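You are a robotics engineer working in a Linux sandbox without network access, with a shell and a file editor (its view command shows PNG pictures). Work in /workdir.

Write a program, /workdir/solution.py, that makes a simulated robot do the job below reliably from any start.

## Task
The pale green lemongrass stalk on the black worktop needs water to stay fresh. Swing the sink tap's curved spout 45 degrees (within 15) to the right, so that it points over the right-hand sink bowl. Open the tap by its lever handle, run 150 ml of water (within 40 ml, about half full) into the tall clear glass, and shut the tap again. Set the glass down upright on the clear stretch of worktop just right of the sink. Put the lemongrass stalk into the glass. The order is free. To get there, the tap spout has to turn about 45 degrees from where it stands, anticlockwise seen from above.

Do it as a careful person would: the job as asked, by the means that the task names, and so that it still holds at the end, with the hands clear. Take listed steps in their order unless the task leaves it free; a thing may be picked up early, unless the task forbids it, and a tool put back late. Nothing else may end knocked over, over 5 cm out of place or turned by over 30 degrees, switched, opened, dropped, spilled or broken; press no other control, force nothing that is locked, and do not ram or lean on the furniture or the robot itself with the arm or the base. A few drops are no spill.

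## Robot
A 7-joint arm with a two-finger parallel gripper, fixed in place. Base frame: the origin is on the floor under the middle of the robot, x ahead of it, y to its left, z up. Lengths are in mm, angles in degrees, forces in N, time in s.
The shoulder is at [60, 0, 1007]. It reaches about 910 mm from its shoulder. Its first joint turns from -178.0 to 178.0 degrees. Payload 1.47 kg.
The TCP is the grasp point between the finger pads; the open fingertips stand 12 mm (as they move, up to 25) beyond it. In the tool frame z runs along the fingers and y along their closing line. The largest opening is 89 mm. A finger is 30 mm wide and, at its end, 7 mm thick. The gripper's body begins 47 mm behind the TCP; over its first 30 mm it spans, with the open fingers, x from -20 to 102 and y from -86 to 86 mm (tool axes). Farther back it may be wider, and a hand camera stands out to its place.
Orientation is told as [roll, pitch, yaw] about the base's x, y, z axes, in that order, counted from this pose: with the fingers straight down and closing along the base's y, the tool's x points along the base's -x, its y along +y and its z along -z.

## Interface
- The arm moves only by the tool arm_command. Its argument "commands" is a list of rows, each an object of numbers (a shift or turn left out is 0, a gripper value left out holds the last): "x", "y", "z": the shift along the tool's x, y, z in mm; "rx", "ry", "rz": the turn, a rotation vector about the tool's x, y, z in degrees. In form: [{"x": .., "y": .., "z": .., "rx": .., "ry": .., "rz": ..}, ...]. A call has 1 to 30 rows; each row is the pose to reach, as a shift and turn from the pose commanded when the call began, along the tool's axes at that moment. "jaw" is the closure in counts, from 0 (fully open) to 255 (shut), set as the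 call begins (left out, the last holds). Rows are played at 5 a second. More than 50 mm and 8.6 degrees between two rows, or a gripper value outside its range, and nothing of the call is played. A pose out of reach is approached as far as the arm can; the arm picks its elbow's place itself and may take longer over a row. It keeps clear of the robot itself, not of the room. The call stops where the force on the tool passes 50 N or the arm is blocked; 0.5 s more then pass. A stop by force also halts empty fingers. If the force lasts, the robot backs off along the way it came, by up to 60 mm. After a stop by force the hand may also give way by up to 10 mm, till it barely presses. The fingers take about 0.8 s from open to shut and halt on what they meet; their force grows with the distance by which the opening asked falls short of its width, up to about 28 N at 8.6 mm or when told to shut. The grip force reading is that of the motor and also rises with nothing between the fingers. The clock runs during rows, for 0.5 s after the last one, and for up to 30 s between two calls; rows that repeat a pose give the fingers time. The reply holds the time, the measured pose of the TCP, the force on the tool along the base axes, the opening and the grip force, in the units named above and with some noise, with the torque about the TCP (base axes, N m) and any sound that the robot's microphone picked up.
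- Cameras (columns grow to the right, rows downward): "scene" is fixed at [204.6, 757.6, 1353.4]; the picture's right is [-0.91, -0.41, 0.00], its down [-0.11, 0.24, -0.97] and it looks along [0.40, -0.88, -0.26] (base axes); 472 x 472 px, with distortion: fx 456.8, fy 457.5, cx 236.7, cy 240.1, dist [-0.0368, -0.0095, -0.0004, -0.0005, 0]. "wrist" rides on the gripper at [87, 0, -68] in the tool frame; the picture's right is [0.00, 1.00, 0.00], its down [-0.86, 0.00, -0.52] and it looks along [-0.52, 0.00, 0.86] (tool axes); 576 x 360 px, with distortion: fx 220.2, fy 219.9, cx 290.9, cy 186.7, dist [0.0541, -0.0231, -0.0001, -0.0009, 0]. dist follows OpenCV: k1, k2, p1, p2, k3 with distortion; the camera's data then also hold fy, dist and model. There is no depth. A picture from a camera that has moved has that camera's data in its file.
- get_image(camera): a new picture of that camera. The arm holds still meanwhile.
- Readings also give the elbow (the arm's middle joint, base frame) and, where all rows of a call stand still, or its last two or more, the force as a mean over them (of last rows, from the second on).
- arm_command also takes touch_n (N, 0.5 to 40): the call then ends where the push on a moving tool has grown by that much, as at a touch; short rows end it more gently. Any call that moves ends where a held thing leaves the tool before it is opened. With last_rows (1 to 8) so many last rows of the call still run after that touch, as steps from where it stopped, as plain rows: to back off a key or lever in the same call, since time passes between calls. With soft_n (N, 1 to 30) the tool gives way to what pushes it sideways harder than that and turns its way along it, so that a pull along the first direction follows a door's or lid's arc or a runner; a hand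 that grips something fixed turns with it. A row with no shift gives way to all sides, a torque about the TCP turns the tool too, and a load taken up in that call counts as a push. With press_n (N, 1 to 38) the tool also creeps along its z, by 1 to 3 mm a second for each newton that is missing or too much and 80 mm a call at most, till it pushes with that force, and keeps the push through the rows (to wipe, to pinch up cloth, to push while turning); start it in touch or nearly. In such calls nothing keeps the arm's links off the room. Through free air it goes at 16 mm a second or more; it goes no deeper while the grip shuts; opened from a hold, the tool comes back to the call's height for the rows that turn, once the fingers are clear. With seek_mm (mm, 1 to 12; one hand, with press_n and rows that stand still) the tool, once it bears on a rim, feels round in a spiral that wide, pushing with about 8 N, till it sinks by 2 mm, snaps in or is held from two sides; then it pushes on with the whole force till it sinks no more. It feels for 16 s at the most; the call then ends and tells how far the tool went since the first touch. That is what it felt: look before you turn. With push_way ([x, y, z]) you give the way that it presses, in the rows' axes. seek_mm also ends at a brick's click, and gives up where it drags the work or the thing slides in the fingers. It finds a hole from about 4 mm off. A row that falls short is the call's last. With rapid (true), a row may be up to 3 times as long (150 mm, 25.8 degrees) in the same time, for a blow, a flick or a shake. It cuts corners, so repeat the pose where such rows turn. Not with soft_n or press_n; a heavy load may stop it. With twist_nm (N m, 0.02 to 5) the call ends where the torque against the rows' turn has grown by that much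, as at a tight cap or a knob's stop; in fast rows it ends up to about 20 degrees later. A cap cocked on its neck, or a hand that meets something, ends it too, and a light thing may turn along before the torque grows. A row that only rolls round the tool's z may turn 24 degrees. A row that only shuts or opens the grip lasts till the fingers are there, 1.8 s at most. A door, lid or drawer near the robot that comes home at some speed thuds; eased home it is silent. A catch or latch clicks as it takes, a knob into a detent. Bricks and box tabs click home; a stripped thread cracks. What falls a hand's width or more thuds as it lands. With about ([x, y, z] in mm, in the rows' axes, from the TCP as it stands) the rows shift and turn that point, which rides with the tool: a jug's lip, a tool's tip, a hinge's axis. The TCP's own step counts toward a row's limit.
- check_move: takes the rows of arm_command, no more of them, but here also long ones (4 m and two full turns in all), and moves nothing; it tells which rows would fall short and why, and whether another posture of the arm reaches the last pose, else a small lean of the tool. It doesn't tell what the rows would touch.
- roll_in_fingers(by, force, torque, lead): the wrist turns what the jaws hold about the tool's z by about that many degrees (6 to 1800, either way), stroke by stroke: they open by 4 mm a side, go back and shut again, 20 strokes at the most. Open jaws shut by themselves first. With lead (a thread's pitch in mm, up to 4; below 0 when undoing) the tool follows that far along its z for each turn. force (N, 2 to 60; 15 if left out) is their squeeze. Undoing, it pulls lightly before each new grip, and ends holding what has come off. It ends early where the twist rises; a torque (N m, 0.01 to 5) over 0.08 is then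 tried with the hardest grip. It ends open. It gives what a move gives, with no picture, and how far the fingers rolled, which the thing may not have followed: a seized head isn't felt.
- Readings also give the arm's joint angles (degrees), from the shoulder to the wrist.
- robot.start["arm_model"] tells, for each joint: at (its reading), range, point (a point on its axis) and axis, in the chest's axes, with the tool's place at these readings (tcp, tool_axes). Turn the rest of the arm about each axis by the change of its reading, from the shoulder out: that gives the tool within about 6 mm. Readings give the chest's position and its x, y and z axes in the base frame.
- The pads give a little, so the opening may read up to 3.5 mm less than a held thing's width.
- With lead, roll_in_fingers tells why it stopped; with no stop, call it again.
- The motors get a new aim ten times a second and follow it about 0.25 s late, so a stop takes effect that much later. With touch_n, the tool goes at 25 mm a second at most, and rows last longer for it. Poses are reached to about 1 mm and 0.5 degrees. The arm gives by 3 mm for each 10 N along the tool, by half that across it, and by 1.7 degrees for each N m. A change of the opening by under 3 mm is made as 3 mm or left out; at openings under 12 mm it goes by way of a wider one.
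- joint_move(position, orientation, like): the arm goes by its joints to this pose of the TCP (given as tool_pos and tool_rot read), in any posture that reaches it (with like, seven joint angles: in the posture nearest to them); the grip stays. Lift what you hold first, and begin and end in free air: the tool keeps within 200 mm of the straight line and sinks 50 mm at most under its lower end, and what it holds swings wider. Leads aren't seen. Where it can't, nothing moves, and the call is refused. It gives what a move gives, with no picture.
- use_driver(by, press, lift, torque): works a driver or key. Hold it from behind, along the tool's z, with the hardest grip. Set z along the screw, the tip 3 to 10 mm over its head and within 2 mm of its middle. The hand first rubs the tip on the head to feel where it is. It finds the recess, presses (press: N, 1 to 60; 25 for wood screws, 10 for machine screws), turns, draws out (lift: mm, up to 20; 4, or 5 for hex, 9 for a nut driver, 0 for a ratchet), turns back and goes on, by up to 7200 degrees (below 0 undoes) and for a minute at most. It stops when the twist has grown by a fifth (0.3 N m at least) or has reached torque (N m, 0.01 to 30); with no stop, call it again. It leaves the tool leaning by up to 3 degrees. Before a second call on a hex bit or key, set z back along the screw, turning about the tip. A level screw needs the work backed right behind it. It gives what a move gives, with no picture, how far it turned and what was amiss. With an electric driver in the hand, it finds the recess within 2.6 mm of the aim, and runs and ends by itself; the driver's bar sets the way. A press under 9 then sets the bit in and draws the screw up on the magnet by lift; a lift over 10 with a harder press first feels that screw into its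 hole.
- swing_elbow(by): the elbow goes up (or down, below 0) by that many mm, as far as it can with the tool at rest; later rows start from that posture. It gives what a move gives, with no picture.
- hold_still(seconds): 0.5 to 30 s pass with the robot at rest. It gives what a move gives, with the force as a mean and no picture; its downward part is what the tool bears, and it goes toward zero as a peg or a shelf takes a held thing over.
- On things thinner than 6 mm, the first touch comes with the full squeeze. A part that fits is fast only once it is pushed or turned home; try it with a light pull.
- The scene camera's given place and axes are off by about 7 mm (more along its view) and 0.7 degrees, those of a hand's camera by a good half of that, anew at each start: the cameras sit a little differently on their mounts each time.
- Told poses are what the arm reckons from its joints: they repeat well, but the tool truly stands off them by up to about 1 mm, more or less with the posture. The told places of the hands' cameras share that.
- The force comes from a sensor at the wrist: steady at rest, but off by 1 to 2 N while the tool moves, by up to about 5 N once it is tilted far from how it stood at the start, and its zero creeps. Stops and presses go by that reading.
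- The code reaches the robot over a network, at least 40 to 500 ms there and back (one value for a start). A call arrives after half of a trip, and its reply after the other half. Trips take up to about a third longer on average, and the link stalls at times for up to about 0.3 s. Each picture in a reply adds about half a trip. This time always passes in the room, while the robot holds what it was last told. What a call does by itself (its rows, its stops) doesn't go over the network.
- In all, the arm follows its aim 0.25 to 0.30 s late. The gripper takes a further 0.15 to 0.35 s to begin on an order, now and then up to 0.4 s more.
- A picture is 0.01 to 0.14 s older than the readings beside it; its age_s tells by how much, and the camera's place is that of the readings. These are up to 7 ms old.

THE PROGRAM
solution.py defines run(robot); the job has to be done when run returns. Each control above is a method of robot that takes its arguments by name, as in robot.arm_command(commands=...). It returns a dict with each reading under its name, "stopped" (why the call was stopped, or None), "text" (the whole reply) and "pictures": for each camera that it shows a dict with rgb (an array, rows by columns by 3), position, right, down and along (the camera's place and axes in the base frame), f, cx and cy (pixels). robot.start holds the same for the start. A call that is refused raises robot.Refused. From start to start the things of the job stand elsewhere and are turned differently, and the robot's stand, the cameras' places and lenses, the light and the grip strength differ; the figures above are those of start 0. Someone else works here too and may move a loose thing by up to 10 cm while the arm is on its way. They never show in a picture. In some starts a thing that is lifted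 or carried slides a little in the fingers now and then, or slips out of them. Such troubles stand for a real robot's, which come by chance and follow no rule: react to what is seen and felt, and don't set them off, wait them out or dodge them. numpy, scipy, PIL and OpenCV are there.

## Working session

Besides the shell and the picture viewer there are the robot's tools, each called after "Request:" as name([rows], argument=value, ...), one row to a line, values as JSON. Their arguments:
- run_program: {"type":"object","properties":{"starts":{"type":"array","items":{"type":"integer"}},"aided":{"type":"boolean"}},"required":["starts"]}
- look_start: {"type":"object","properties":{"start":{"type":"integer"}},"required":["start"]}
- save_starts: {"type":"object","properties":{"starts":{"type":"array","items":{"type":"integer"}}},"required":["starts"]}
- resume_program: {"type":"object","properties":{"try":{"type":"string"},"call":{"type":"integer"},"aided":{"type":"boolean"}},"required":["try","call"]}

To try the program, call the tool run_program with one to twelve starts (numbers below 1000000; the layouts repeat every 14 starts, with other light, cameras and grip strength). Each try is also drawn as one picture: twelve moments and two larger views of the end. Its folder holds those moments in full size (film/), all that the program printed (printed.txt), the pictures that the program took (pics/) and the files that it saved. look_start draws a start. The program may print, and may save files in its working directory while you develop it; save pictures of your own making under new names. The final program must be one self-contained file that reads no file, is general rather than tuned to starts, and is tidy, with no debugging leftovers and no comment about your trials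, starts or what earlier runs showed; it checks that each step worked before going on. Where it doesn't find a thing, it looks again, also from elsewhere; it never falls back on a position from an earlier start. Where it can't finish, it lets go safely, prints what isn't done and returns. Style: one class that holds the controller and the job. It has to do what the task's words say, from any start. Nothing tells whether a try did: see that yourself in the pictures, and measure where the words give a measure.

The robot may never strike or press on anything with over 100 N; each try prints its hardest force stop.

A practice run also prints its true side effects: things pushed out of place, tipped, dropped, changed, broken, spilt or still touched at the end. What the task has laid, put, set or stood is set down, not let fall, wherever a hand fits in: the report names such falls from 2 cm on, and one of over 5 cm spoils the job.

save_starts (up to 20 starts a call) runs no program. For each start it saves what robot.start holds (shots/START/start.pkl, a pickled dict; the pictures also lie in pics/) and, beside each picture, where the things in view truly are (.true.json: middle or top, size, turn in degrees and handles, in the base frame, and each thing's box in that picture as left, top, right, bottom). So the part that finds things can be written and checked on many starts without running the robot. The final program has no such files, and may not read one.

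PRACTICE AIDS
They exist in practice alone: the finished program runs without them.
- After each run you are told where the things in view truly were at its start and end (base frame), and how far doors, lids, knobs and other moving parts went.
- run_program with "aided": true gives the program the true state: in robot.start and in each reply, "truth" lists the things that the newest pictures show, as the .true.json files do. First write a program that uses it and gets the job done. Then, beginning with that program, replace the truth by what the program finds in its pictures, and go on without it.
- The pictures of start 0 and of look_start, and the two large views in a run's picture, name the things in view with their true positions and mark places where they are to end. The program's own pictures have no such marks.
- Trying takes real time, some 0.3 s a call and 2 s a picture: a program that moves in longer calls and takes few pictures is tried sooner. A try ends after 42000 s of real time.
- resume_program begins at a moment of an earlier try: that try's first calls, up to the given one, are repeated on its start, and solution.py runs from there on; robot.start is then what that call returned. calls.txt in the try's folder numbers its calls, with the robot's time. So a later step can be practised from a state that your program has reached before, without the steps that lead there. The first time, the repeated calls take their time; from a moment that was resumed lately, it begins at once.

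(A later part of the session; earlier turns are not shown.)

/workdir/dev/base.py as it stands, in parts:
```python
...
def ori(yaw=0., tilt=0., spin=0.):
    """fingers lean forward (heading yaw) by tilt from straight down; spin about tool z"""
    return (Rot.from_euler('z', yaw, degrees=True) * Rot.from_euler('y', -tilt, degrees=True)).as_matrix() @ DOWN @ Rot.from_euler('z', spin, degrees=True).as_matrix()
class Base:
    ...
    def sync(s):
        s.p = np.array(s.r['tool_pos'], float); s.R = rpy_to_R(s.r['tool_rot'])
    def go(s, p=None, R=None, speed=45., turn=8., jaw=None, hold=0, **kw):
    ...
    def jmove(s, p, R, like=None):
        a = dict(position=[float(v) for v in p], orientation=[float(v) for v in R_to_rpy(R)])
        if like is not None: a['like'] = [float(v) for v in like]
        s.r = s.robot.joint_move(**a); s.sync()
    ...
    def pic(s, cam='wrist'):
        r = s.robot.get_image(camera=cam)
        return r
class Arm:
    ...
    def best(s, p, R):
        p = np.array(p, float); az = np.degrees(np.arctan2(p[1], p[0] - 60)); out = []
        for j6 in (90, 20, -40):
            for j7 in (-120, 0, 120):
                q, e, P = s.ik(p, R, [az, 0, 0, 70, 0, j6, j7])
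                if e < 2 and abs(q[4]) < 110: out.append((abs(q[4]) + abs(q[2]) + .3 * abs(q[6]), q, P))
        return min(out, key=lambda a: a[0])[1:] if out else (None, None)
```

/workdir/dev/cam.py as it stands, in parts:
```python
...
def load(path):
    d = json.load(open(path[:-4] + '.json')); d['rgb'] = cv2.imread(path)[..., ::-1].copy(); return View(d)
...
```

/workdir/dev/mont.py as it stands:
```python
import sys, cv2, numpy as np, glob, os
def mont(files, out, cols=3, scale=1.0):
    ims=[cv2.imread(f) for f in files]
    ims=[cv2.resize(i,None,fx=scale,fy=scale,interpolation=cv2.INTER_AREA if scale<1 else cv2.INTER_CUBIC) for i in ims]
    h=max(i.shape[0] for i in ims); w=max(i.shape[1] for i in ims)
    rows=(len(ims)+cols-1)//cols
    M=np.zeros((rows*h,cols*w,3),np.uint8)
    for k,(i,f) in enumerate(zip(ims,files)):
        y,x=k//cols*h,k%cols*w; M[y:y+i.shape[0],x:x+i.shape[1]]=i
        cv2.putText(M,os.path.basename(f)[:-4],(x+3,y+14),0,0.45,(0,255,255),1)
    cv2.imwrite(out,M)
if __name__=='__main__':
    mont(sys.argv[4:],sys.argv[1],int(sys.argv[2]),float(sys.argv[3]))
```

```bash
cd /workdir/runs/006_start0; head -16 printed.txt | cut -c1-220; ls pics | grep png | tr '\n' ' '; python3 ../../dev/mont.py ../../tmp/m.png 3 0.85 $(ls pics/*wrist.png | tail -n +2)
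```

```text
J 3.3 [529.5, 252.5, 1139.6] [1.5, 0.0, -0.2] 88.7 0.1 [-11.4, -25.6, 33.1, 140.4, -33.8, -4.0, 47.6] []
at 5.0 [620.8, 260.7, 1110.4] [1.1, 0.0, -0.3] 88.7 0.0 [-64.0, -16.4, 79.8, 126.9, -34.1, -11.6, 48.4] []
cage 7.4 [620.4, 260.6, 1110.0] [1.4, 0.2, -0.5] 34.7 0.1 [-63.9, -16.5, 79.7, 127.0, -34.1, -11.7, 48.4] ['mean force: [1.3, 0.3, -0.31]']
sp5 8.4 [621.4, 244.8, 1110.3] [1.2, 0.3, -0.1] 34.7 0.2 [-61.4, -13.9, 75.7, 128.1, -36.0, -13.1, 46.5] []
sp10 9.4 [623.4, 228.1, 1110.1] [1.4, 0.4, -0.1] 34.7 0.0 [-57.7, -10.3, 70.2, 128.9, -39.1, -14.5, 44.5] []
sp15 10.4 [626.5, 212.3, 1110.2] [0.8, 0.6, -0.3] 34.7 0.1 [-51.6, -6.4, 61.9, 128.5, -44.6, -15.4, 44.9] []
sp20 11.4 [631.3, 195.6, 1110.4] [1.2, 0.5, -0.1] 34.7 0.8 [-46.2, -3.4, 53.4, 126.6, -55.5, -16.6, 51.1] []
sp25 12.5 [637.7, 180.8, 1110.4] [0.9, 0.4, 0.4] 34.7 0.8 [-45.7, -0.4, 50.1, 123.4, -66.6, -17.7, 58.3] []
sp30 13.5 [645.6, 165.6, 1109.8] [1.3, 0.6, 0.1] 34.7 0.2 [-47.1, 3.2, 49.3, 119.8, -76.1, -18.9, 63.8] []
sp35 14.5 [654.7, 151.4, 1110.4] [1.6, 0.1, -0.1] 34.7 0.1 [-48.2, 7.6, 49.1, 114.5, -88.2, -19.6, 71.9] []
sp40 15.5 [664.8, 139.2, 1111.0] [1.2, 0.6, 0.3] 34.7 0.1 [-44.4, 11.7, 44.7, 107.4, -102.8, -20.9, 83.7] []
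sp45 16.6 [675.4, 126.0, 1110.1] [1.3, 0.8, -0.3] 34.7 0.1 [-40.5, 14.9, 40.0, 102.3, -109.8, -23.2, 88.9] []
sp50 17.6 [687.7, 115.6, 1110.5] [0.8, 0.8, -0.2] 34.7 0.2 [-36.4, 18.5, 35.3, 96.3, -115.5, -26.1, 93.1] []
back 21.3 [609.1, 70.6, 1152.5] [1.3, 0.3, 0.1] 88.7 0.1 [-49.1, 0.9, 34.2, 109.3, -106.1, -40.9, 87.8] []
{'name': 'tap spout', 'centre': [758.0, 204.0, 1142.0], 'handles': [[683.0, 120.0, 1106.0]], 'moves': 'turns', 'axis': [0.0, 0.0, 1.0], 'pivot': [810.0, 262.0, 962.0], 'now': 48.2, 'shut_open': [0.0, 60.0]}
J 24.5 [576.7, -452.6, 1085.6] [0.2, -0.2, 0.1] 88.7 0.0 [-40.4, 23.0, -1.1, 76.4, 0.3, 55.5, -0.3] []
000_scene.png 000_wrist.png 002_wrist.png 005_wrist.png 019_wrist.png 023_wrist.png 025_wrist.png 029_wrist.png 031_wrist.png 035_wrist.png 042_wrist.png 043_scene.png 047_wrist.png 049_wrist.png 051_wrist.png 
```

View /workdir/tmp/m.png

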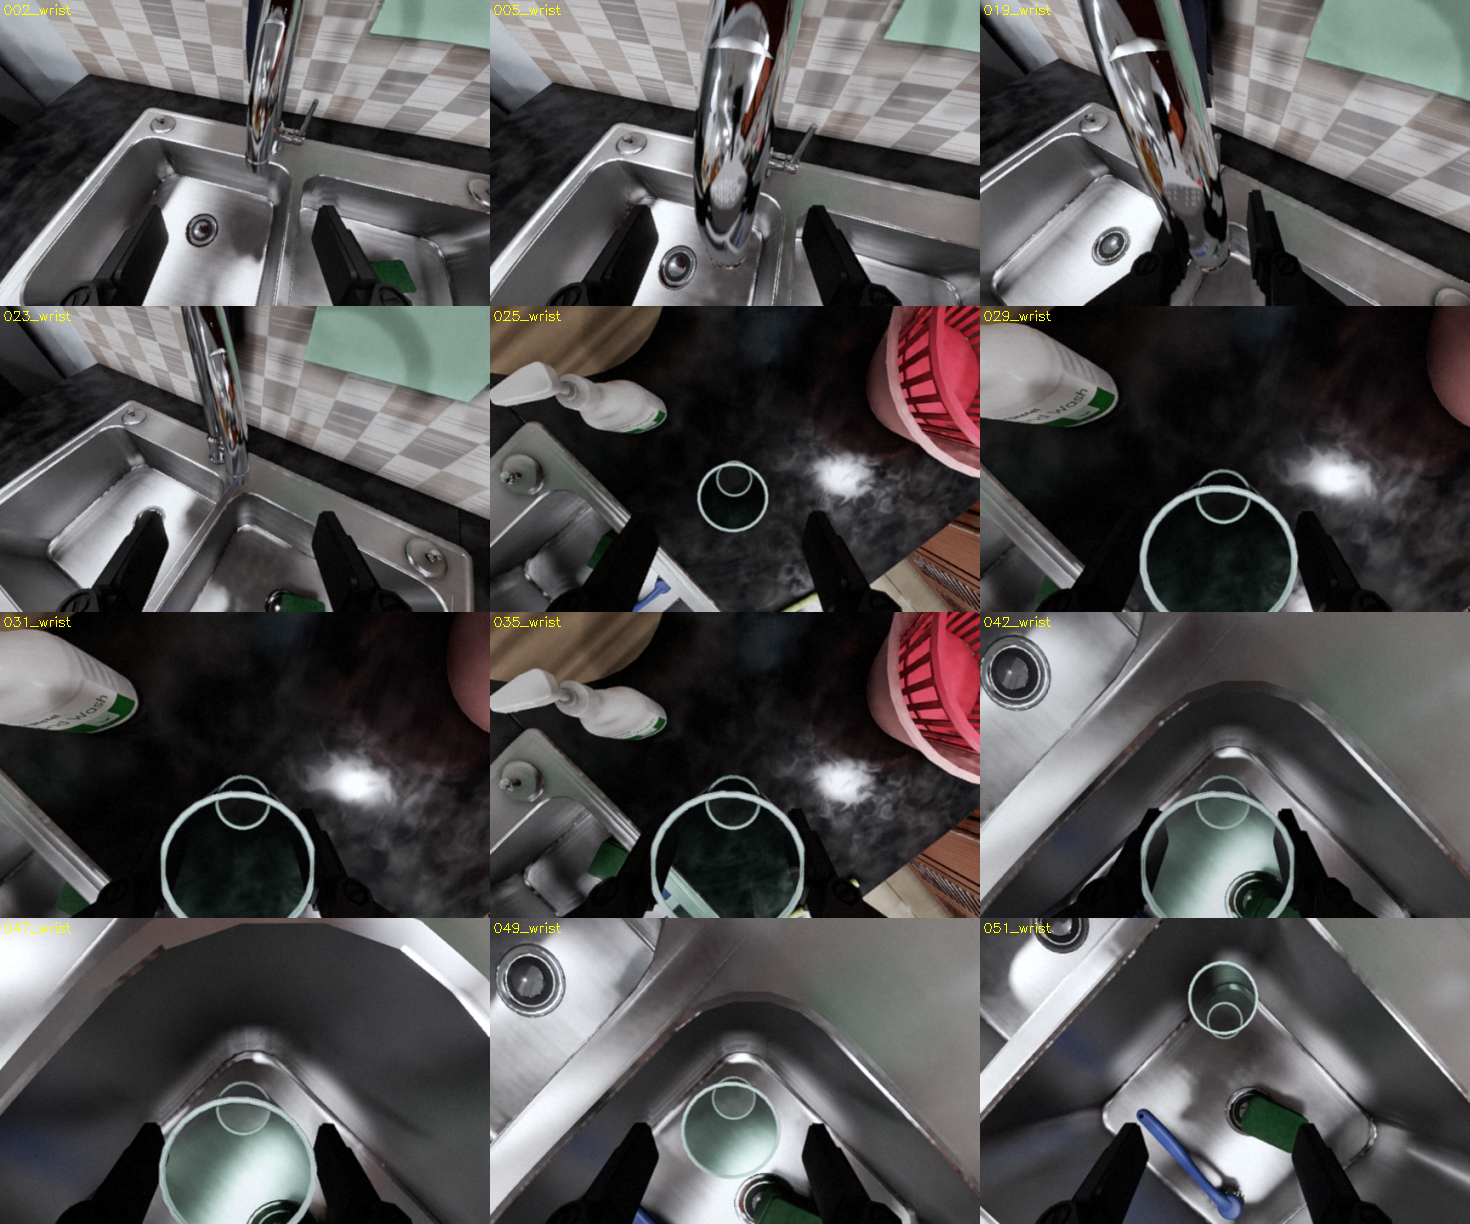

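```bash
cd /workdir; cat >> dev/base.py <<'EOF'
def jaw(w): return int(round(np.clip((88.8 - w) / 0.351, 0, 255)))
def st(b, tag):
    r = b.r; print(tag, r['t'], r['tool_pos'], r['contact_force'], r['gripper_width'], r['grasp_force'], r['joint angles'], [l[:90] for l in r['text'].split('\n') if l.split(':')[0] not in ('t','tool_pos','tool_rot','contact_force','ft_torque','gripper_width','grasp_force','joint angles','elbow','chest position','chest axes',"joints allow a turn about the tool's z of")])
def rows(b, pts, **kw):
    out = []
    for p, R in pts:
        out.append(dict(zip(('x','y','z','rx','ry','rz'), map(float, np.r_[b.R.T @ (p - b.p), Rot.from_matrix(b.R.T @ R).as_rotvec(degrees=True)]))))
    b.r = b.robot.arm_command(commands=out, **kw)
    if b.r['stopped']: b.sync()
    else: b.p, b.R = np.array(pts[-1][0], float), pts[-1][1]
EOF
cat > dev/e1.py <<'EOF'
def run(robot):
    b = Base(robot); a = Arm(pickle.load(open('/workdir/shots/0/start.pkl','rb'))) if 'arm_model' not in robot.start else Arm(robot.start)
    def J(p, R):
        q, P = a.best(p, R); b.jmove(p, R, q); st(b, 'J')
    def weigh():
        b.r = robot.hold_still(seconds=1.5); st(b, 'W')
    def tr(cam='wrist'):
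        print([t for t in b.pic(cam)['truth'] if t['name'] in ('tall glass', 'tap lever') or 'water' in t['name']])
    H = np.array([810, 197, 922.]); R = ori(0, 75, 180)
    def L(an, r=78): return H + [-r * np.sin(np.radians(an)), 0, r * np.cos(np.radians(an))]
    J(np.array([560, 200, 1030.]), R); b.pic()
    b.go(L(0) + [-60, 0, 5], jaw=jaw(40), speed=30); st(b, 'pre'); b.pic()
    b.go(L(0), speed=10); st(b, 'at'); b.pic()
    b.go(jaw=255, hold=4); st(b, 'grip'); tr()
    for an in (2, 4, 6, 9, 12):
        b.go(L(an)); st(b, f'a{an}'); tr()
    b.pic('scene')
    b.go(L(0), speed=8); st(b, 'shut'); tr()
    b.go(L(-2), speed=8); st(b, 'shut2'); tr()
    b.go(jaw=jaw(40), hold=3); st(b, 'rel')
    b.go([560, 200, 1030], speed=40); st(b, 'back')
    J(np.array([552, -22, 1060.]), ori(45, 25, 180))
    b.go([603, 29, 930]); tr()
    b.go([683, 109, 860], jaw=0); weigh(); b.pic()
    b.go([683, 109, 810], speed=15); weigh()
    b.go(jaw=255, hold=5); st(b, 'grip')
    b.go([683, 109, 860], speed=10); weigh(); weigh(); weigh(); tr()
EOF
cat dev/base.py dev/e1.py > solution.py
```

```text
(no output)
```

Request:
resume_program(try="runs/006_start0", call=43, aided=true)

```text
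start 0: the program ran to its end; ended at 103 s after 39 calls; force stops 0; side effects: tall glass is still touched; picture: runs/007_start0/film.png
truly, at the start (base frame, mm): tap spout middle [732.0, 262.0, 1142.0], turned to 0.0 degrees (shut 0.0, open 60.0); tall glass middle [577.0, -453.0, 933.0], turned 16.0 degrees; worktop beside the sink top [500.0, -470.0, 870.0], turned -90.0 degrees; lemongrass stalk middle [335.0, -392.0, 877.0], turned 79.0 degrees
truly, at the end (base frame, mm): tap spout middle [758.0, 204.0, 1142.0], turned to 48.2 degrees (shut 0.0, open 60.0); tall glass middle [683.0, 109.0, 812.0], turned 102.0 degrees; worktop beside the sink top [500.0, -470.0, 870.0], turned -90.0 degrees; lemongrass stalk middle [335.0, -392.0, 877.0], turned 79.0 degrees; tap lever middle [810.0, 202.0, 942.0], turned to 0.1 degrees (shut 0.0, open 40.0); sink sponge middle [620.0, -70.0, 716.0]; dish brush middle [470.0, -20.0, 720.0], turned -90.0 degrees
truly, parts that move: tap spout turns from 0 (shut) to 60 (open) degrees: 0 at the start, 0 to 48.2 on the way, 48.2 at the end; tap lever turns from 0 (shut) to 40 (open) degrees: 0 at the start, 0 to 8 on the way, 0.1 at the end; soap dispenser pump slides from 0 (shut) to 13 (open) mm: -0 at the start, -0 to -0 on the way, -0 at the end
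: [809.0, 202.0, 942.0], 'handles': [[807.0, 197.0, 1007.0]], 'moves': 'turns', 'axis': [0.0, -1.0, 0.0], 'pivot': [810.0, 216.0, 922.0], 'now': 2.1, 'shut_open': [0.0, 40.0]}]
shut2 75.8 [809.3, 197.9, 1000.7] [-7.0, -2.2, 0.4] 11.9 27.2 [31.4, 44.4, -9.3, 89.7, 43.1, -31.8, -23.3] []
[{'name': 'tall glass', 'centre': [683.0, 109.0, 763.0], 'size': [72.0, 72.0, 125.0], 'yaw': 102.0, 'tilt': 0, 'foot_top_z': [700.0, 825.0]}, {'name': 'tap lever', 'centre': [810.0, 202.0, 942.0], 'handles': [[810.0, 197.0, 1007.0]], 'moves': 'turns', 'axis': [0.0, -1.0, 0.0], 'pivot': [810.0, 216.0, 922.0], 'now': 0.1, 'shut_open': [0.0, 40.0]}]
rel 78.4 [809.4, 198.0, 1000.8] [1.7, -0.1, 0.2] 40.8 0.0 [31.4, 44.3, -9.3, 89.7, 43.2, -31.7, -23.3] ['mean force: [1.43, -0.33, -0.36]']
back 80.4 [559.2, 199.7, 1029.6] [1.3, 0.2, 0.3] 40.8 0.1 [43.5, 9.5, -0.1, 141.4, 53.4, -55.5, -23.8] []
J 83.6 [552.1, -22.1, 1060.6] [0.7, 0.1, -0.2] 40.8 0.1 [-9.1, -8.9, -1.6, 117.0, 23.7, 59.5, -65.6] []
[{'name': 'tall glass', 'centre': [683.0, 109.0, 763.0], 'size': [72.0, 72.0, 125.0], 'yaw': 102.0, 'tilt': 0, 'foot_top_z': [700.0, 825.0]}, {'name': 'tap lever', 'centre': [810.0, 202.0, 942.0], 'handles': [[810.0, 197.0, 1007.0]], 'moves': 'turns', 'axis': [0.0, -1.0, 0.0], 'pivot': [810.0, 216.0, 922.0], 'now': 0.1, 'shut_open': [0.0, 40.0]}]
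W 89.0 [682.8, 108.8, 859.9] [0.4, -0.1, -0.4] 88.7 0.0 [2.4, 26.8, 5.3, 106.6, 26.6, 29.2, -59.7] ['mean force: [0.52, -0.2, -0.29]']
W 92.6 [683.9, 108.5, 809.5] [0.4, -0.1, -0.5] 88.7 0.0 [1.1, 32.5, 7.5, 106.9, 28.8, 23.4, -63.2] ['mean force: [0.59, -0.13, -0.17]']
grip 95.0 [684.0, 108.3, 809.7] [0.5, -0.5, 0.1] 69.7 27.4 [0.8, 32.5, 7.7, 106.8, 29.0, 23.6, -63.5] ['mean force: [0.58, -0.22, 0.03]']
W 98.8 [683.7, 108.7, 859.2] [0.5, -0.2, -2.5] 69.7 28.1 [1.5, 27.0, 6.2, 106.3, 26.6, 29.4, -59.8] ['mean force: [0.62, 0.08, -2.55]']
W 100.8 [683.7, 108.7, 859.2] [0.6, 0.1, -2.4] 69.7 27.6 [1.5, 27.0, 6.2, 106.3, 26.6, 29.4, -59.8] ['mean force: [0.58, 0.11, -2.51]']
W 102.9 [683.7, 108.7, 859.2] [0.5, 0.2, -2.6] 69.7 26.9 [1.5, 27.0, 6.2, 106.3, 26.6, 29.4, -59.8] ['mean force: [0.57, 0.1, -2.49]']
[{'name': 'tall glass', 'centre': [683.0, 109.0, 812.0], 'size': [72.0, 72.0, 125.0], 'yaw': 102.0, 'tilt': 1, 'foot_top_z': [749.0, 875.0]}, {'name': 'tap lever', 'centre': [810.0, 202.0, 942.0], 'handles': [[810.0, 197.0, 1007.0]], 'moves': 'turns', 'axis': [0.0, -1.0, 0.0], 'pivot': [810.0, 216.0, 922.0], 'now': 0.1, 'shut_open': [0.0, 40.0]}]
```

```bash
cd /workdir/runs/007_start0; sed -E "s/^\[\{.*'now': ([-0-9.]+).*/   now \1/" printed.txt | cut -c1-230 | head -32; ls pics | grep png | tr '\n' ' '; python3 ../../dev/mont.py ../../tmp/m.png 3 0.85 $(ls pics/*.png | tail -n 17 | sed -n '2,4p;9,10p;13,17p')
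```

```text
J 61.6 [560.3, 200.2, 1029.7] [1.4, 0.0, 0.2] 88.7 0.0 [39.5, 9.7, 4.1, 140.9, 54.1, -55.9, -24.6] []
pre 64.1 [749.5, 196.9, 1005.6] [1.6, 0.3, 0.0] 40.1 0.1 [33.0, 35.2, -6.7, 105.6, 41.6, -40.1, -22.4] []
at 66.2 [810.0, 197.0, 1000.5] [1.1, 0.1, 0.1] 40.1 0.1 [32.2, 45.1, -10.2, 89.2, 43.9, -32.3, -24.7] []
grip 68.7 [809.5, 197.7, 1000.7] [0.9, -0.4, 0.0] 11.9 27.8 [31.5, 44.8, -9.2, 89.5, 43.1, -32.6, -23.4] ['mean force: [1.12, -0.14, 0.11]']
   now -0.0
a2 69.6 [809.0, 197.7, 1000.7] [7.6, 1.1, 0.0] 11.9 28.5 [31.4, 44.8, -9.1, 89.7, 42.7, -33.2, -23.0] []
   now 0.4
a4 70.6 [807.5, 197.5, 1000.9] [9.1, 1.6, 0.2] 11.9 27.4 [31.2, 44.7, -8.7, 90.2, 42.4, -33.9, -22.5] []
   now 1.5
a6 71.5 [804.6, 197.5, 1000.7] [10.0, 1.2, 0.1] 11.9 27.7 [31.2, 44.3, -8.5, 91.0, 42.1, -34.4, -22.3] []
   now 3.2
a9 72.5 [800.9, 197.5, 1000.2] [10.9, 1.4, 0.4] 11.9 28.0 [31.1, 43.6, -8.1, 92.3, 41.4, -35.0, -21.9] []
   now 5.5
a12 73.4 [797.1, 197.6, 1000.0] [10.6, 0.3, 0.1] 11.9 27.5 [31.0, 43.0, -7.8, 93.5, 41.0, -35.6, -21.4] []
   now 8.0
shut 74.9 [806.1, 197.7, 1000.7] [-6.9, -2.4, 0.0] 11.9 27.7 [31.3, 43.9, -8.9, 90.7, 42.8, -32.3, -23.1] []
   now 2.1
shut2 75.8 [809.3, 197.9, 1000.7] [-7.0, -2.2, 0.4] 11.9 27.2 [31.4, 44.4, -9.3, 89.7, 43.1, -31.8, -23.3] []
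   now 0.1
rel 78.4 [809.4, 198.0, 1000.8] [1.7, -0.1, 0.2] 40.8 0.0 [31.4, 44.3, -9.3, 89.7, 43.2, -31.7, -23.3] ['mean force: [1.43, -0.33, -0.36]']
back 80.4 [559.2, 199.7, 1029.6] [1.3, 0.2, 0.3] 40.8 0.1 [43.5, 9.5, -0.1, 141.4, 53.4, -55.5, -23.8] []
J 83.6 [552.1, -22.1, 1060.6] [0.7, 0.1, -0.2] 40.8 0.1 [-9.1, -8.9, -1.6, 117.0, 23.7, 59.5, -65.6] []
   now 0.1
W 89.0 [682.8, 108.8, 859.9] [0.4, -0.1, -0.4] 88.7 0.0 [2.4, 26.8, 5.3, 106.6, 26.6, 29.2, -59.7] ['mean force: [0.52, -0.2, -0.29]']
W 92.6 [683.9, 108.5, 809.5] [0.4, -0.1, -0.5] 88.7 0.0 [1.1, 32.5, 7.5, 106.9, 28.8, 23.4, -63.2] ['mean force: [0.59, -0.13, -0.17]']
grip 95.0 [684.0, 108.3, 809.7] [0.5, -0.5, 0.1] 69.7 27.4 [0.8, 32.5, 7.7, 106.8, 29.0, 23.6, -63.5] ['mean force: [0.58, -0.22, 0.03]']
W 98.8 [683.7, 108.7, 859.2] [0.5, -0.2, -2.5] 69.7 28.1 [1.5, 27.0, 6.2, 106.3, 26.6, 29.4, -59.8] ['mean force: [0.62, 0.08, -2.55]']
W 100.8 [683.7, 108.7, 859.2] [0.6, 0.1, -2.4] 69.7 27.6 [1.5, 27.0, 6.2, 106.3, 26.6, 29.4, -59.8] ['mean force: [0.58, 0.11, -2.51]']
W 102.9 [683.7, 108.7, 859.2] [0.5, 0.2, -2.6] 69.7 26.9 [1.5, 27.0, 6.2, 106.3, 26.6, 29.4, -59.8] ['mean force: [0.57, 0.1, -2.49]']
   now 0.1
056_wrist.png 059_wrist.png 061_wrist.png 063_wrist.png 066_wrist.png 068_wrist.png 070_wrist.png 072_wrist.png 074_wrist.png 075_scene.png 077_wrist.png 079_wrist.png 085_wrist.png 089_wrist.png 099_wrist.png 
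```

View /workdir/tmp/m.png

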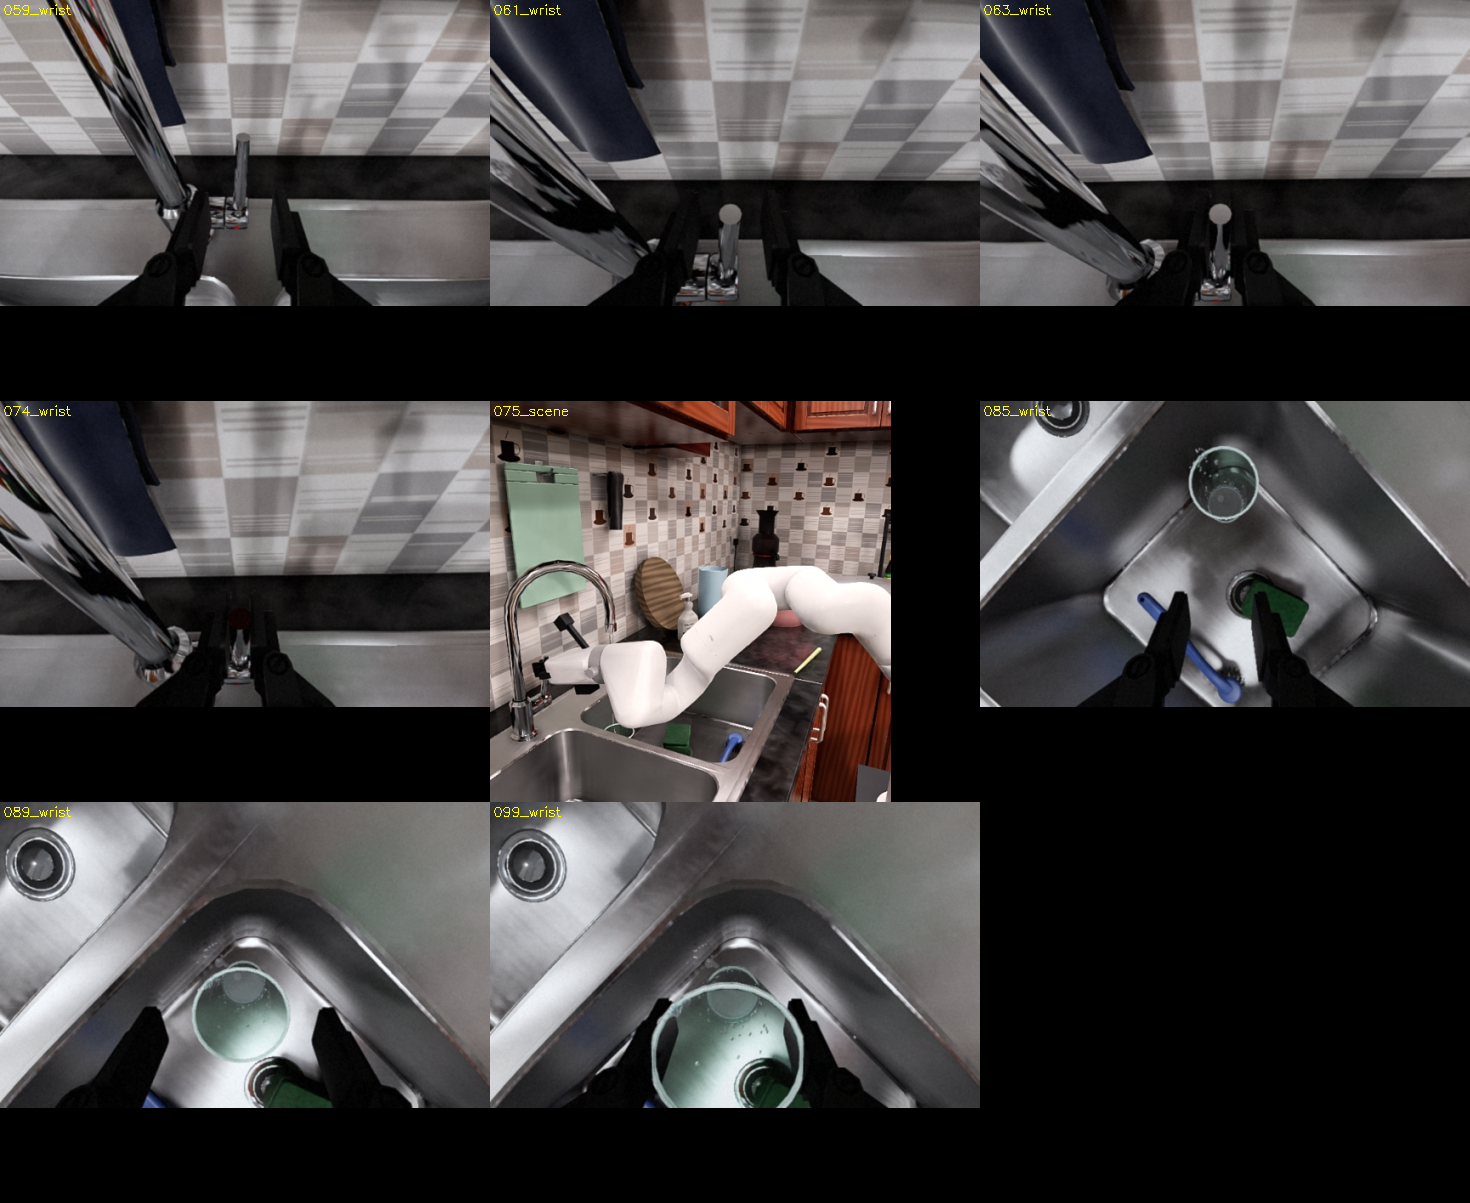

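```bash
cd /workdir; cat > dev/e1.py <<'EOF'
def run(robot):
    b = Base(robot); a = Arm(pickle.load(open('/workdir/shots/0/start.pkl','rb'))) if 'arm_model' not in robot.start else Arm(robot.start)
    def J(p, R):
        q, P = a.best(p, R); b.jmove(p, R, q)
    def fz(s=1.0):
        b.r = robot.hold_still(seconds=s); return b.r['mean force'][2]
    def weigh(n=1):
        b.go([603, 29, 930], jaw=0); b.go([683, 109, 860])
        for i in range(n):
            b.go([683, 109, 810], speed=15); f0 = fz()
            b.go(jaw=255, hold=3); f1 = fz()
            b.go([683, 109, 830], speed=10); f2 = fz(); f3 = fz()
            b.go([683, 109, 810.5], speed=5); f4 = fz()
            b.go(jaw=0, hold=3); f5 = fz()
            b.go([683, 109, 830], speed=10); f6 = fz()
            print('weigh', b.r['t'], f0, f1, f2, f3, f4, f5, f6, '=>', round(f0 - f2, 2), round(f5 - f3, 2), round(f6 - f3, 2))
        b.go([683, 109, 860]); b.go([603, 29, 930]); b.pic(); b.go([552, -22, 1060])
    H = np.array([810, 197.5, 922.]); R = ori(0, 75, 180)
    def L(an, r=78): return H + [-r * np.sin(np.radians(an)), 0, r * np.cos(np.radians(an))]
    def pour(an, T):
        J(np.array([560, 200, 1030.]), R)
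        b.go(L(0) + [-60, 0, 5], jaw=jaw(40), speed=40); b.go(L(0), speed=20); b.go(jaw=255, hold=3)
        rows(b, [(L(an / 2), R), (L(an), R)]); t0 = b.r['t']; st(b, 'open')
        print([t['now'] for t in b.pic()['truth'] if t['name'] == 'tap lever'])
        if T: b.r = robot.hold_still(seconds=T); st(b, 'held')
        t1 = b.r['t']
        rows(b, [(L(an / 2), R), (L(-3), R)]); st(b, 'shut'); print('dt', t1 - t0, b.r['t'] - t0)
        print([t['now'] for t in b.pic()['truth'] if t['name'] == 'tap lever'])
        b.go(jaw=jaw(40), hold=2); b.go([560, 200, 1030], speed=45)
        J(np.array([552, -22, 1060.]), ori(45, 25, 180))
    weigh(3)
    pour(12, 4); weigh(2)
    pour(20, 1); weigh(2)
    pour(20, 3); weigh(2)
EOF
cat dev/base.py dev/e1.py > solution.py
```

```text
(no output)
```

Request:
resume_program(try="runs/006_start0", call=43, aided=true)

```text
start 0: the program ran to its end; ended at 326 s after 177 calls; force stops 0; side effects: none; picture: runs/008_start0/film.png
truly, at the start (base frame, mm): tap spout middle [732.0, 262.0, 1142.0], turned to 0.0 degrees (shut 0.0, open 60.0); tall glass middle [577.0, -453.0, 933.0], turned 16.0 degrees; worktop beside the sink top [500.0, -470.0, 870.0], turned -90.0 degrees; lemongrass stalk middle [335.0, -392.0, 877.0], turned 79.0 degrees
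truly, at the end (base frame, mm): tap spout middle [758.0, 204.0, 1142.0], turned to 48.2 degrees (shut 0.0, open 60.0); tall glass middle [687.0, 113.0, 763.0], turned 105.0 degrees; worktop beside the sink top [500.0, -470.0, 870.0], turned -90.0 degrees; lemongrass stalk middle [335.0, -392.0, 877.0], turned 79.0 degrees; dish brush middle [470.0, -20.0, 720.0], turned -90.0 degrees; sink sponge middle [620.0, -70.0, 716.0]; plug middle [804.0, -200.0, 886.0], turned -90.0 degrees; tap lever middle [810.0, 202.0, 942.0], turned to -0.0 degrees (shut 0.0, open 40.0); chopping board middle [928.0, 20.0, 1257.0], turned -90.0 degrees; soap dispenser pump middle [753.0, -401.0, 1028.0], slid to -0.0 (shut 0.0, open 13.0)
truly, parts that move: tap spout turns from 0 (shut) to 60 (open) degrees: 0 at the start, 0 to 48.2 on the way, 48.2 at the end; tap lever turns from 0 (shut) to 40 (open) degrees: 0 at the start, 0 to 14.4 on the way, -0 at the end; soap dispenser pump slides from 0 (shut) to 13 (open) mm: -0 at the start, -0 to -0 on the way, -0 at the end
weigh 82.3 -0.38 2.21 -2.38 -2.38 -1.73 -0.39 -0.33 => 2.0 1.99 2.05
weigh 101.7 -0.29 -0.23 -2.66 -2.67 -2.46 -0.27 -0.05 => 2.37 2.4 2.62
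weigh 121.2 -0.2 -0.09 -2.32 -2.34 -2.61 -0.32 -0.34 => 2.12 2.02 2.0
open 134.4 [797.9, 197.8, 999.6] [10.6, 1.0, 0.2] 11.9 27.9 [30.1, 43.2, -6.3, 92.7, 42.2, -35.9, -23.4] []
[8.0]
held 139.1 [797.5, 197.7, 999.6] [9.9, 1.0, 0.1] 11.9 28.2 [30.1, 43.2, -6.3, 92.8, 42.1, -36.0, -23.3] ['mean force: [10.41, 0.99, 0.17]']
shut 140.1 [810.6, 197.6, 1000.3] [-9.2, -3.1, 1.2] 11.9 28.0 [30.7, 44.8, -8.0, 88.7, 44.6, -32.1, -25.5] []
dt 4.699999999999989 5.699999999999989
[-0.0]
weigh 170.4 -0.35 -0.1 -3.07 -3.08 -3.03 -0.24 -0.41 => 2.72 2.84 2.67
weigh 189.7 -0.29 -0.17 -3.04 -3.04 -3.07 -0.34 -0.48 => 2.75 2.7 2.56
open 202.6 [787.5, 197.8, 997.5] [10.8, 3.8, 0.1] 11.9 27.4 [29.8, 41.7, -5.6, 96.2, 39.8, -37.8, -21.3] []
[14.4]
held 204.3 [787.4, 197.8, 997.5] [11.0, 3.6, 0.1] 11.9 27.8 [29.8, 41.6, -5.6, 96.3, 39.8, -37.7, -21.3] ['mean force: [11.08, 3.66, 0.13]']
shut 205.3 [809.5, 197.4, 1000.3] [-10.2, 0.1, 0.0] 11.9 27.6 [31.1, 44.8, -8.5, 89.0, 44.3, -32.4, -24.9] []
dt 1.700000000000017 2.700000000000017
[-0.0]
weigh 235.8 -0.19 -0.07 -3.54 -3.56 -3.45 -0.17 -0.37 => 3.35 3.39 3.19
weigh 255.2 0.01 0.02 -3.65 -3.68 -3.75 -0.24 -0.22 => 3.66 3.44 3.46
open 268.1 [787.7, 197.7, 998.2] [11.6, 0.5, 0.4] 11.9 28.1 [29.5, 41.7, -5.0, 95.9, 40.4, -37.8, -22.1] []
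[14.1]
held 271.8 [787.3, 197.6, 998.1] [10.7, 0.4, 0.4] 11.9 28.2 [29.5, 41.7, -5.0, 96.0, 40.4, -37.8, -22.1] ['mean force: [11.13, 0.3, 0.32]']
shut 272.8 [810.2, 197.5, 1001.0] [-9.6, -4.0, 0.2] 11.9 27.5 [30.5, 44.7, -7.7, 88.8, 44.4, -32.2, -25.6] []
dt 3.6999999999999886 4.699999999999989
[-0.0]
weigh 302.9 -0.18 2.27 -4.94 -4.98 -4.63 -0.39 -0.39 => 4.76 4.59 4.59
weigh 322.5 -0.25 -0.21 -4.74 -4.73 -4.86 -0.26 -0.42 => 4.49 4.47 4.31
```

```bash
cd /workdir; ls runs/008_start0/pics | grep png | tr '\n' ' '; python3 - <<'EOF'
import cv2,glob,numpy as np
fs=sorted(glob.glob('runs/008_start0/pics/*wrist.png'))
sel=[fs[i] for i in (0,3,6,9)] if len(fs)==10 else fs[-10::3]
cv2.imwrite('tmp/m.png',np.hstack([cv2.resize(cv2.imread(f)[35:165,230:345],None,fx=3.3,fy=3.3,interpolation=cv2.INTER_CUBIC) for f in sel]))
EOF
```

```text
108_wrist.png 116_wrist.png 120_wrist.png 159_wrist.png 167_wrist.png 170_wrist.png 208_wrist.png 216_wrist.png 220_wrist.png 257_wrist.png 
```

View /workdir/tmp/m.png

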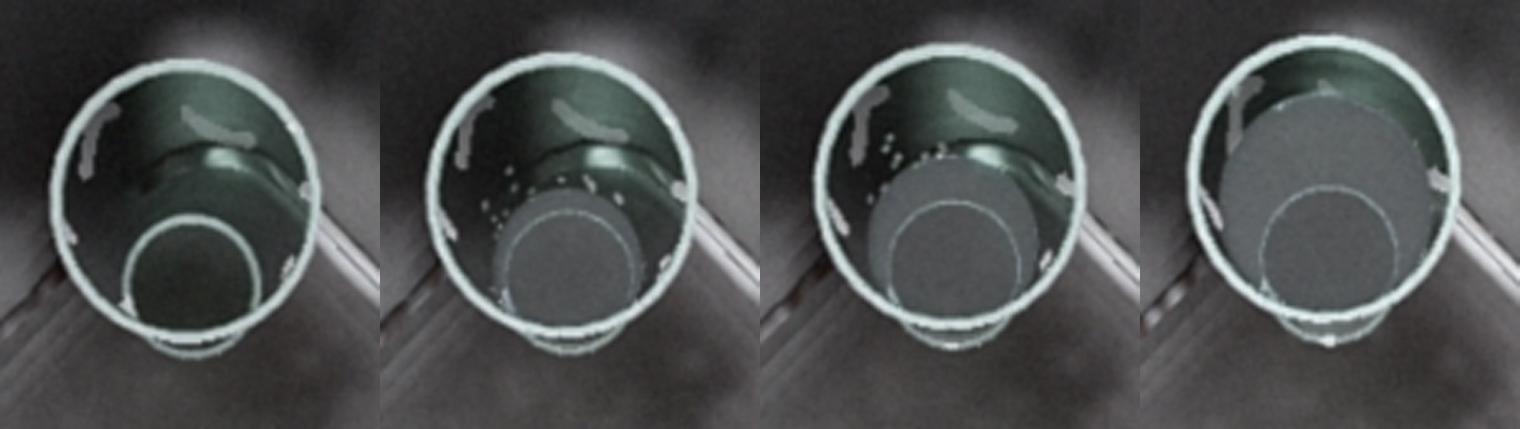

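```bash
cd /workdir; cat > dev/e1.py <<'EOF'
def run(robot):
    b = Base(robot); a = Arm(pickle.load(open('/workdir/shots/0/start.pkl','rb'))) if 'arm_model' not in robot.start else Arm(robot.start)
    def J(p, R):
        q, P = a.best(p, R); b.jmove(p, R, q); st(b, 'J')
    def tr(cam='wrist'):
        print([t for t in b.pic(cam)['truth'] if t['name'] in ('tall glass', 'lemongrass stalk')])
    b.go([603, 29, 930], jaw=0); b.go([687, 113, 860]); b.go([687, 113, 810], speed=15); b.go(jaw=255, hold=3)
    b.go([683, 109, 860], speed=15); b.go([603, 29, 920], speed=20); b.go([552, -22, 1030], speed=20); st(b, 'out')
    b.go([500, -470, 1030], ori(-47, 25, 180), speed=25, turn=4); st(b, 'over'); tr()
    b.go([500, -470, 990], speed=15); b.go([500, -470, 970], speed=2, touch_n=2); st(b, 'down')
    b.go(jaw=0, hold=3); b.go(b.p + [0, 0, 70]); tr()
    b.go([420, -385, 1120], ori(-47, 60, 180)); tr()
    b.go([400, -362, 1040], ori(-47, 76, 180)); st(b, 'side'); tr()
    b.go([400, -362, 1120], ori(-47, 40, 180))
    C = np.array([335, -392, 877.]); u = np.array([np.cos(np.radians(79)), np.sin(np.radians(79)), 0]); g = C + 42 * u
    J(g + [0, 0, 200], ori(79, 0, 180)); tr()
    b.go(g + [0, 0, 90], jaw=jaw(36)); tr()
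    b.go(g + [0, 0, 26], speed=20); b.go(g + [0, 0, 10], speed=1.5, touch_n=2); st(b, 'touch'); tr()
    b.go(b.p + [0, 0, 3]); b.go(jaw=jaw(8), hold=4); st(b, 'grip'); tr()
    b.go(b.p + [0, 0, 200], speed=20); st(b, 'lift'); tr()
    R = ori(-47, 76, 180); G = np.array([500, -470, 878.]); hd = np.array([np.cos(np.radians(-47)), np.sin(np.radians(-47)), 0])
    tipt = np.array([-152, 0, 17.]); end = G - 14 * hd - R @ tipt
    b.go(b.p + [0, 0, 100])
    J(end + 165 * R[:, 0], R); tr(); tr('scene')
    b.go(end + 15 * R[:, 0], speed=5, touch_n=2); st(b, 'in'); tr()
    b.go(end - 12 * R[:, 0], speed=1.5, touch_n=1.5); st(b, 'bottom'); tr()
    b.go(jaw=jaw(50), hold=3); tr()
    b.go(b.p - 80 * R[:, 2], speed=20); tr(); tr('scene')
EOF
cat dev/base.py dev/e1.py > solution.py
```

```text
(no output)
```

Request:
resume_program(try="runs/008_start0", call=220, aided=true)

```text
start 0: the program crashed; ended at 373 s after 33 calls; force stops 0; side effects: lemongrass stalk is still touched; picture: runs/009_start0/film.png
truly, at the start (base frame, mm): tap spout middle [732.0, 262.0, 1142.0], turned to 0.0 degrees (shut 0.0, open 60.0); tall glass middle [577.0, -453.0, 933.0], turned 16.0 degrees; worktop beside the sink top [500.0, -470.0, 870.0], turned -90.0 degrees; lemongrass stalk middle [335.0, -392.0, 877.0], turned 79.0 degrees
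truly, at the end (base frame, mm): tap spout middle [758.0, 204.0, 1142.0], turned to 48.2 degrees (shut 0.0, open 60.0); tall glass middle [501.0, -469.0, 933.0], turned 14.0 degrees; worktop beside the sink top [500.0, -470.0, 870.0], turned -90.0 degrees; lemongrass stalk middle [334.0, -392.0, 1177.0], turned 79.0 degrees; soap dispenser pump middle [753.0, -401.0, 1028.0], slid to -0.0 (shut 0.0, open 13.0)
truly, parts that move: tap spout turns from 0 (shut) to 60 (open) degrees: 0 at the start, 0 to 48.2 on the way, 48.2 at the end; tap lever turns from 0 (shut) to 40 (open) degrees: 0 at the start, 0 to 14.4 on the way, -0 at the end; soap dispenser pump slides from 0 (shut) to 13 (open) mm: -0 at the start, -0 to -0 on the way, -0 at the end
| joint angles: [-44.6, 1.6, -6.4, 127.6, 0.0, 50.8, -130.1] | elbow: [99.1, -47.1, 1298.0] | joints allow a turn about the tool's z of: [300.0, -40.0]  | stopped: stopped in row 9: the force on the tool changed by as much as was asked; the commanded pose now lies on the row's line, as far along as the tool got
touch 365.6 [343.3, -350.4, 894.9] [-0.4, 0.1, 0.5] 36.7 0.1 [-44.6, 1.6, -6.4, 127.6, 0.0, 50.8, -130.1] ['stopped in row 9: the force on the tool changed by as much as was asked; the commanded pos']
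[{'name': 'tall glass', 'centre': [501.0, -469.0, 933.0], 'size': [72.0, 72.0, 125.0], 'yaw': 14.0, 'tilt': 0, 'foot_top_z': [870.0, 995.0]}, {'name': 'lemongrass stalk', 'centre': [335.0, -392.0, 877.0], 'size': [220.0, 13.0, 13.0], 'yaw': 79.0, 'tilt': 0, 'foot_top_z': [870.0, 883.0]}]
grip 368.8 [343.4, -350.3, 897.8] [0.0, -0.4, -0.2] 12.9 9.7 [-44.5, 1.3, -6.5, 127.5, -0.1, 51.2, -130.0] ['mean force: [-0.15, -0.26, -0.24]']
[{'name': 'tall glass', 'centre': [501.0, -469.0, 933.0], 'size': [72.0, 72.0, 125.0], 'yaw': 14.0, 'tilt': 0, 'foot_top_z': [870.0, 995.0]}, {'name': 'lemongrass stalk', 'centre': [335.0, -392.0, 877.0], 'size': [220.0, 13.0, 13.0], 'yaw': 79.0, 'tilt': 0, 'foot_top_z': [870.0, 883.0]}]
lift 371.7 [342.2, -350.6, 1098.0] [-0.2, 0.0, -0.4] 12.9 9.4 [-43.0, -5.4, -7.6, 101.3, -0.9, 84.0, -129.5] []
[{'name': 'tall glass', 'centre': [501.0, -469.0, 933.0], 'size': [72.0, 72.0, 125.0], 'yaw': 14.0, 'tilt': 0, 'foot_top_z': [870.0, 995.0]}, {'name': 'lemongrass stalk', 'centre': [334.0, -392.0, 1077.0], 'size': [220.0, 13.0, 13.0], 'yaw': 79.0, 'tilt': 0, 'foot_top_z': [1070.0, 1084.0]}]
Traceback (most recent call last):
  File "solution.py", line 105, in run
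    J(end + 165 * R[:, 0], R); tr(); tr('scene')
    ~^^^^^^^^^^^^^^^^^^^^^^^^
  File "solution.py", line 85, in J
    q, P = a.best(p, R); b.jmove(p, R, q); st(b, 'J')
                         ~~~~~~~^^^^^^^^^
  File "solution.py", line 32, in jmove
    s.r = s.robot.joint_move(**a); s.sync()
          ~~~~~~~~~~~~~~~~~~^^^^^
Refused: it found no way there; nothing moved
```

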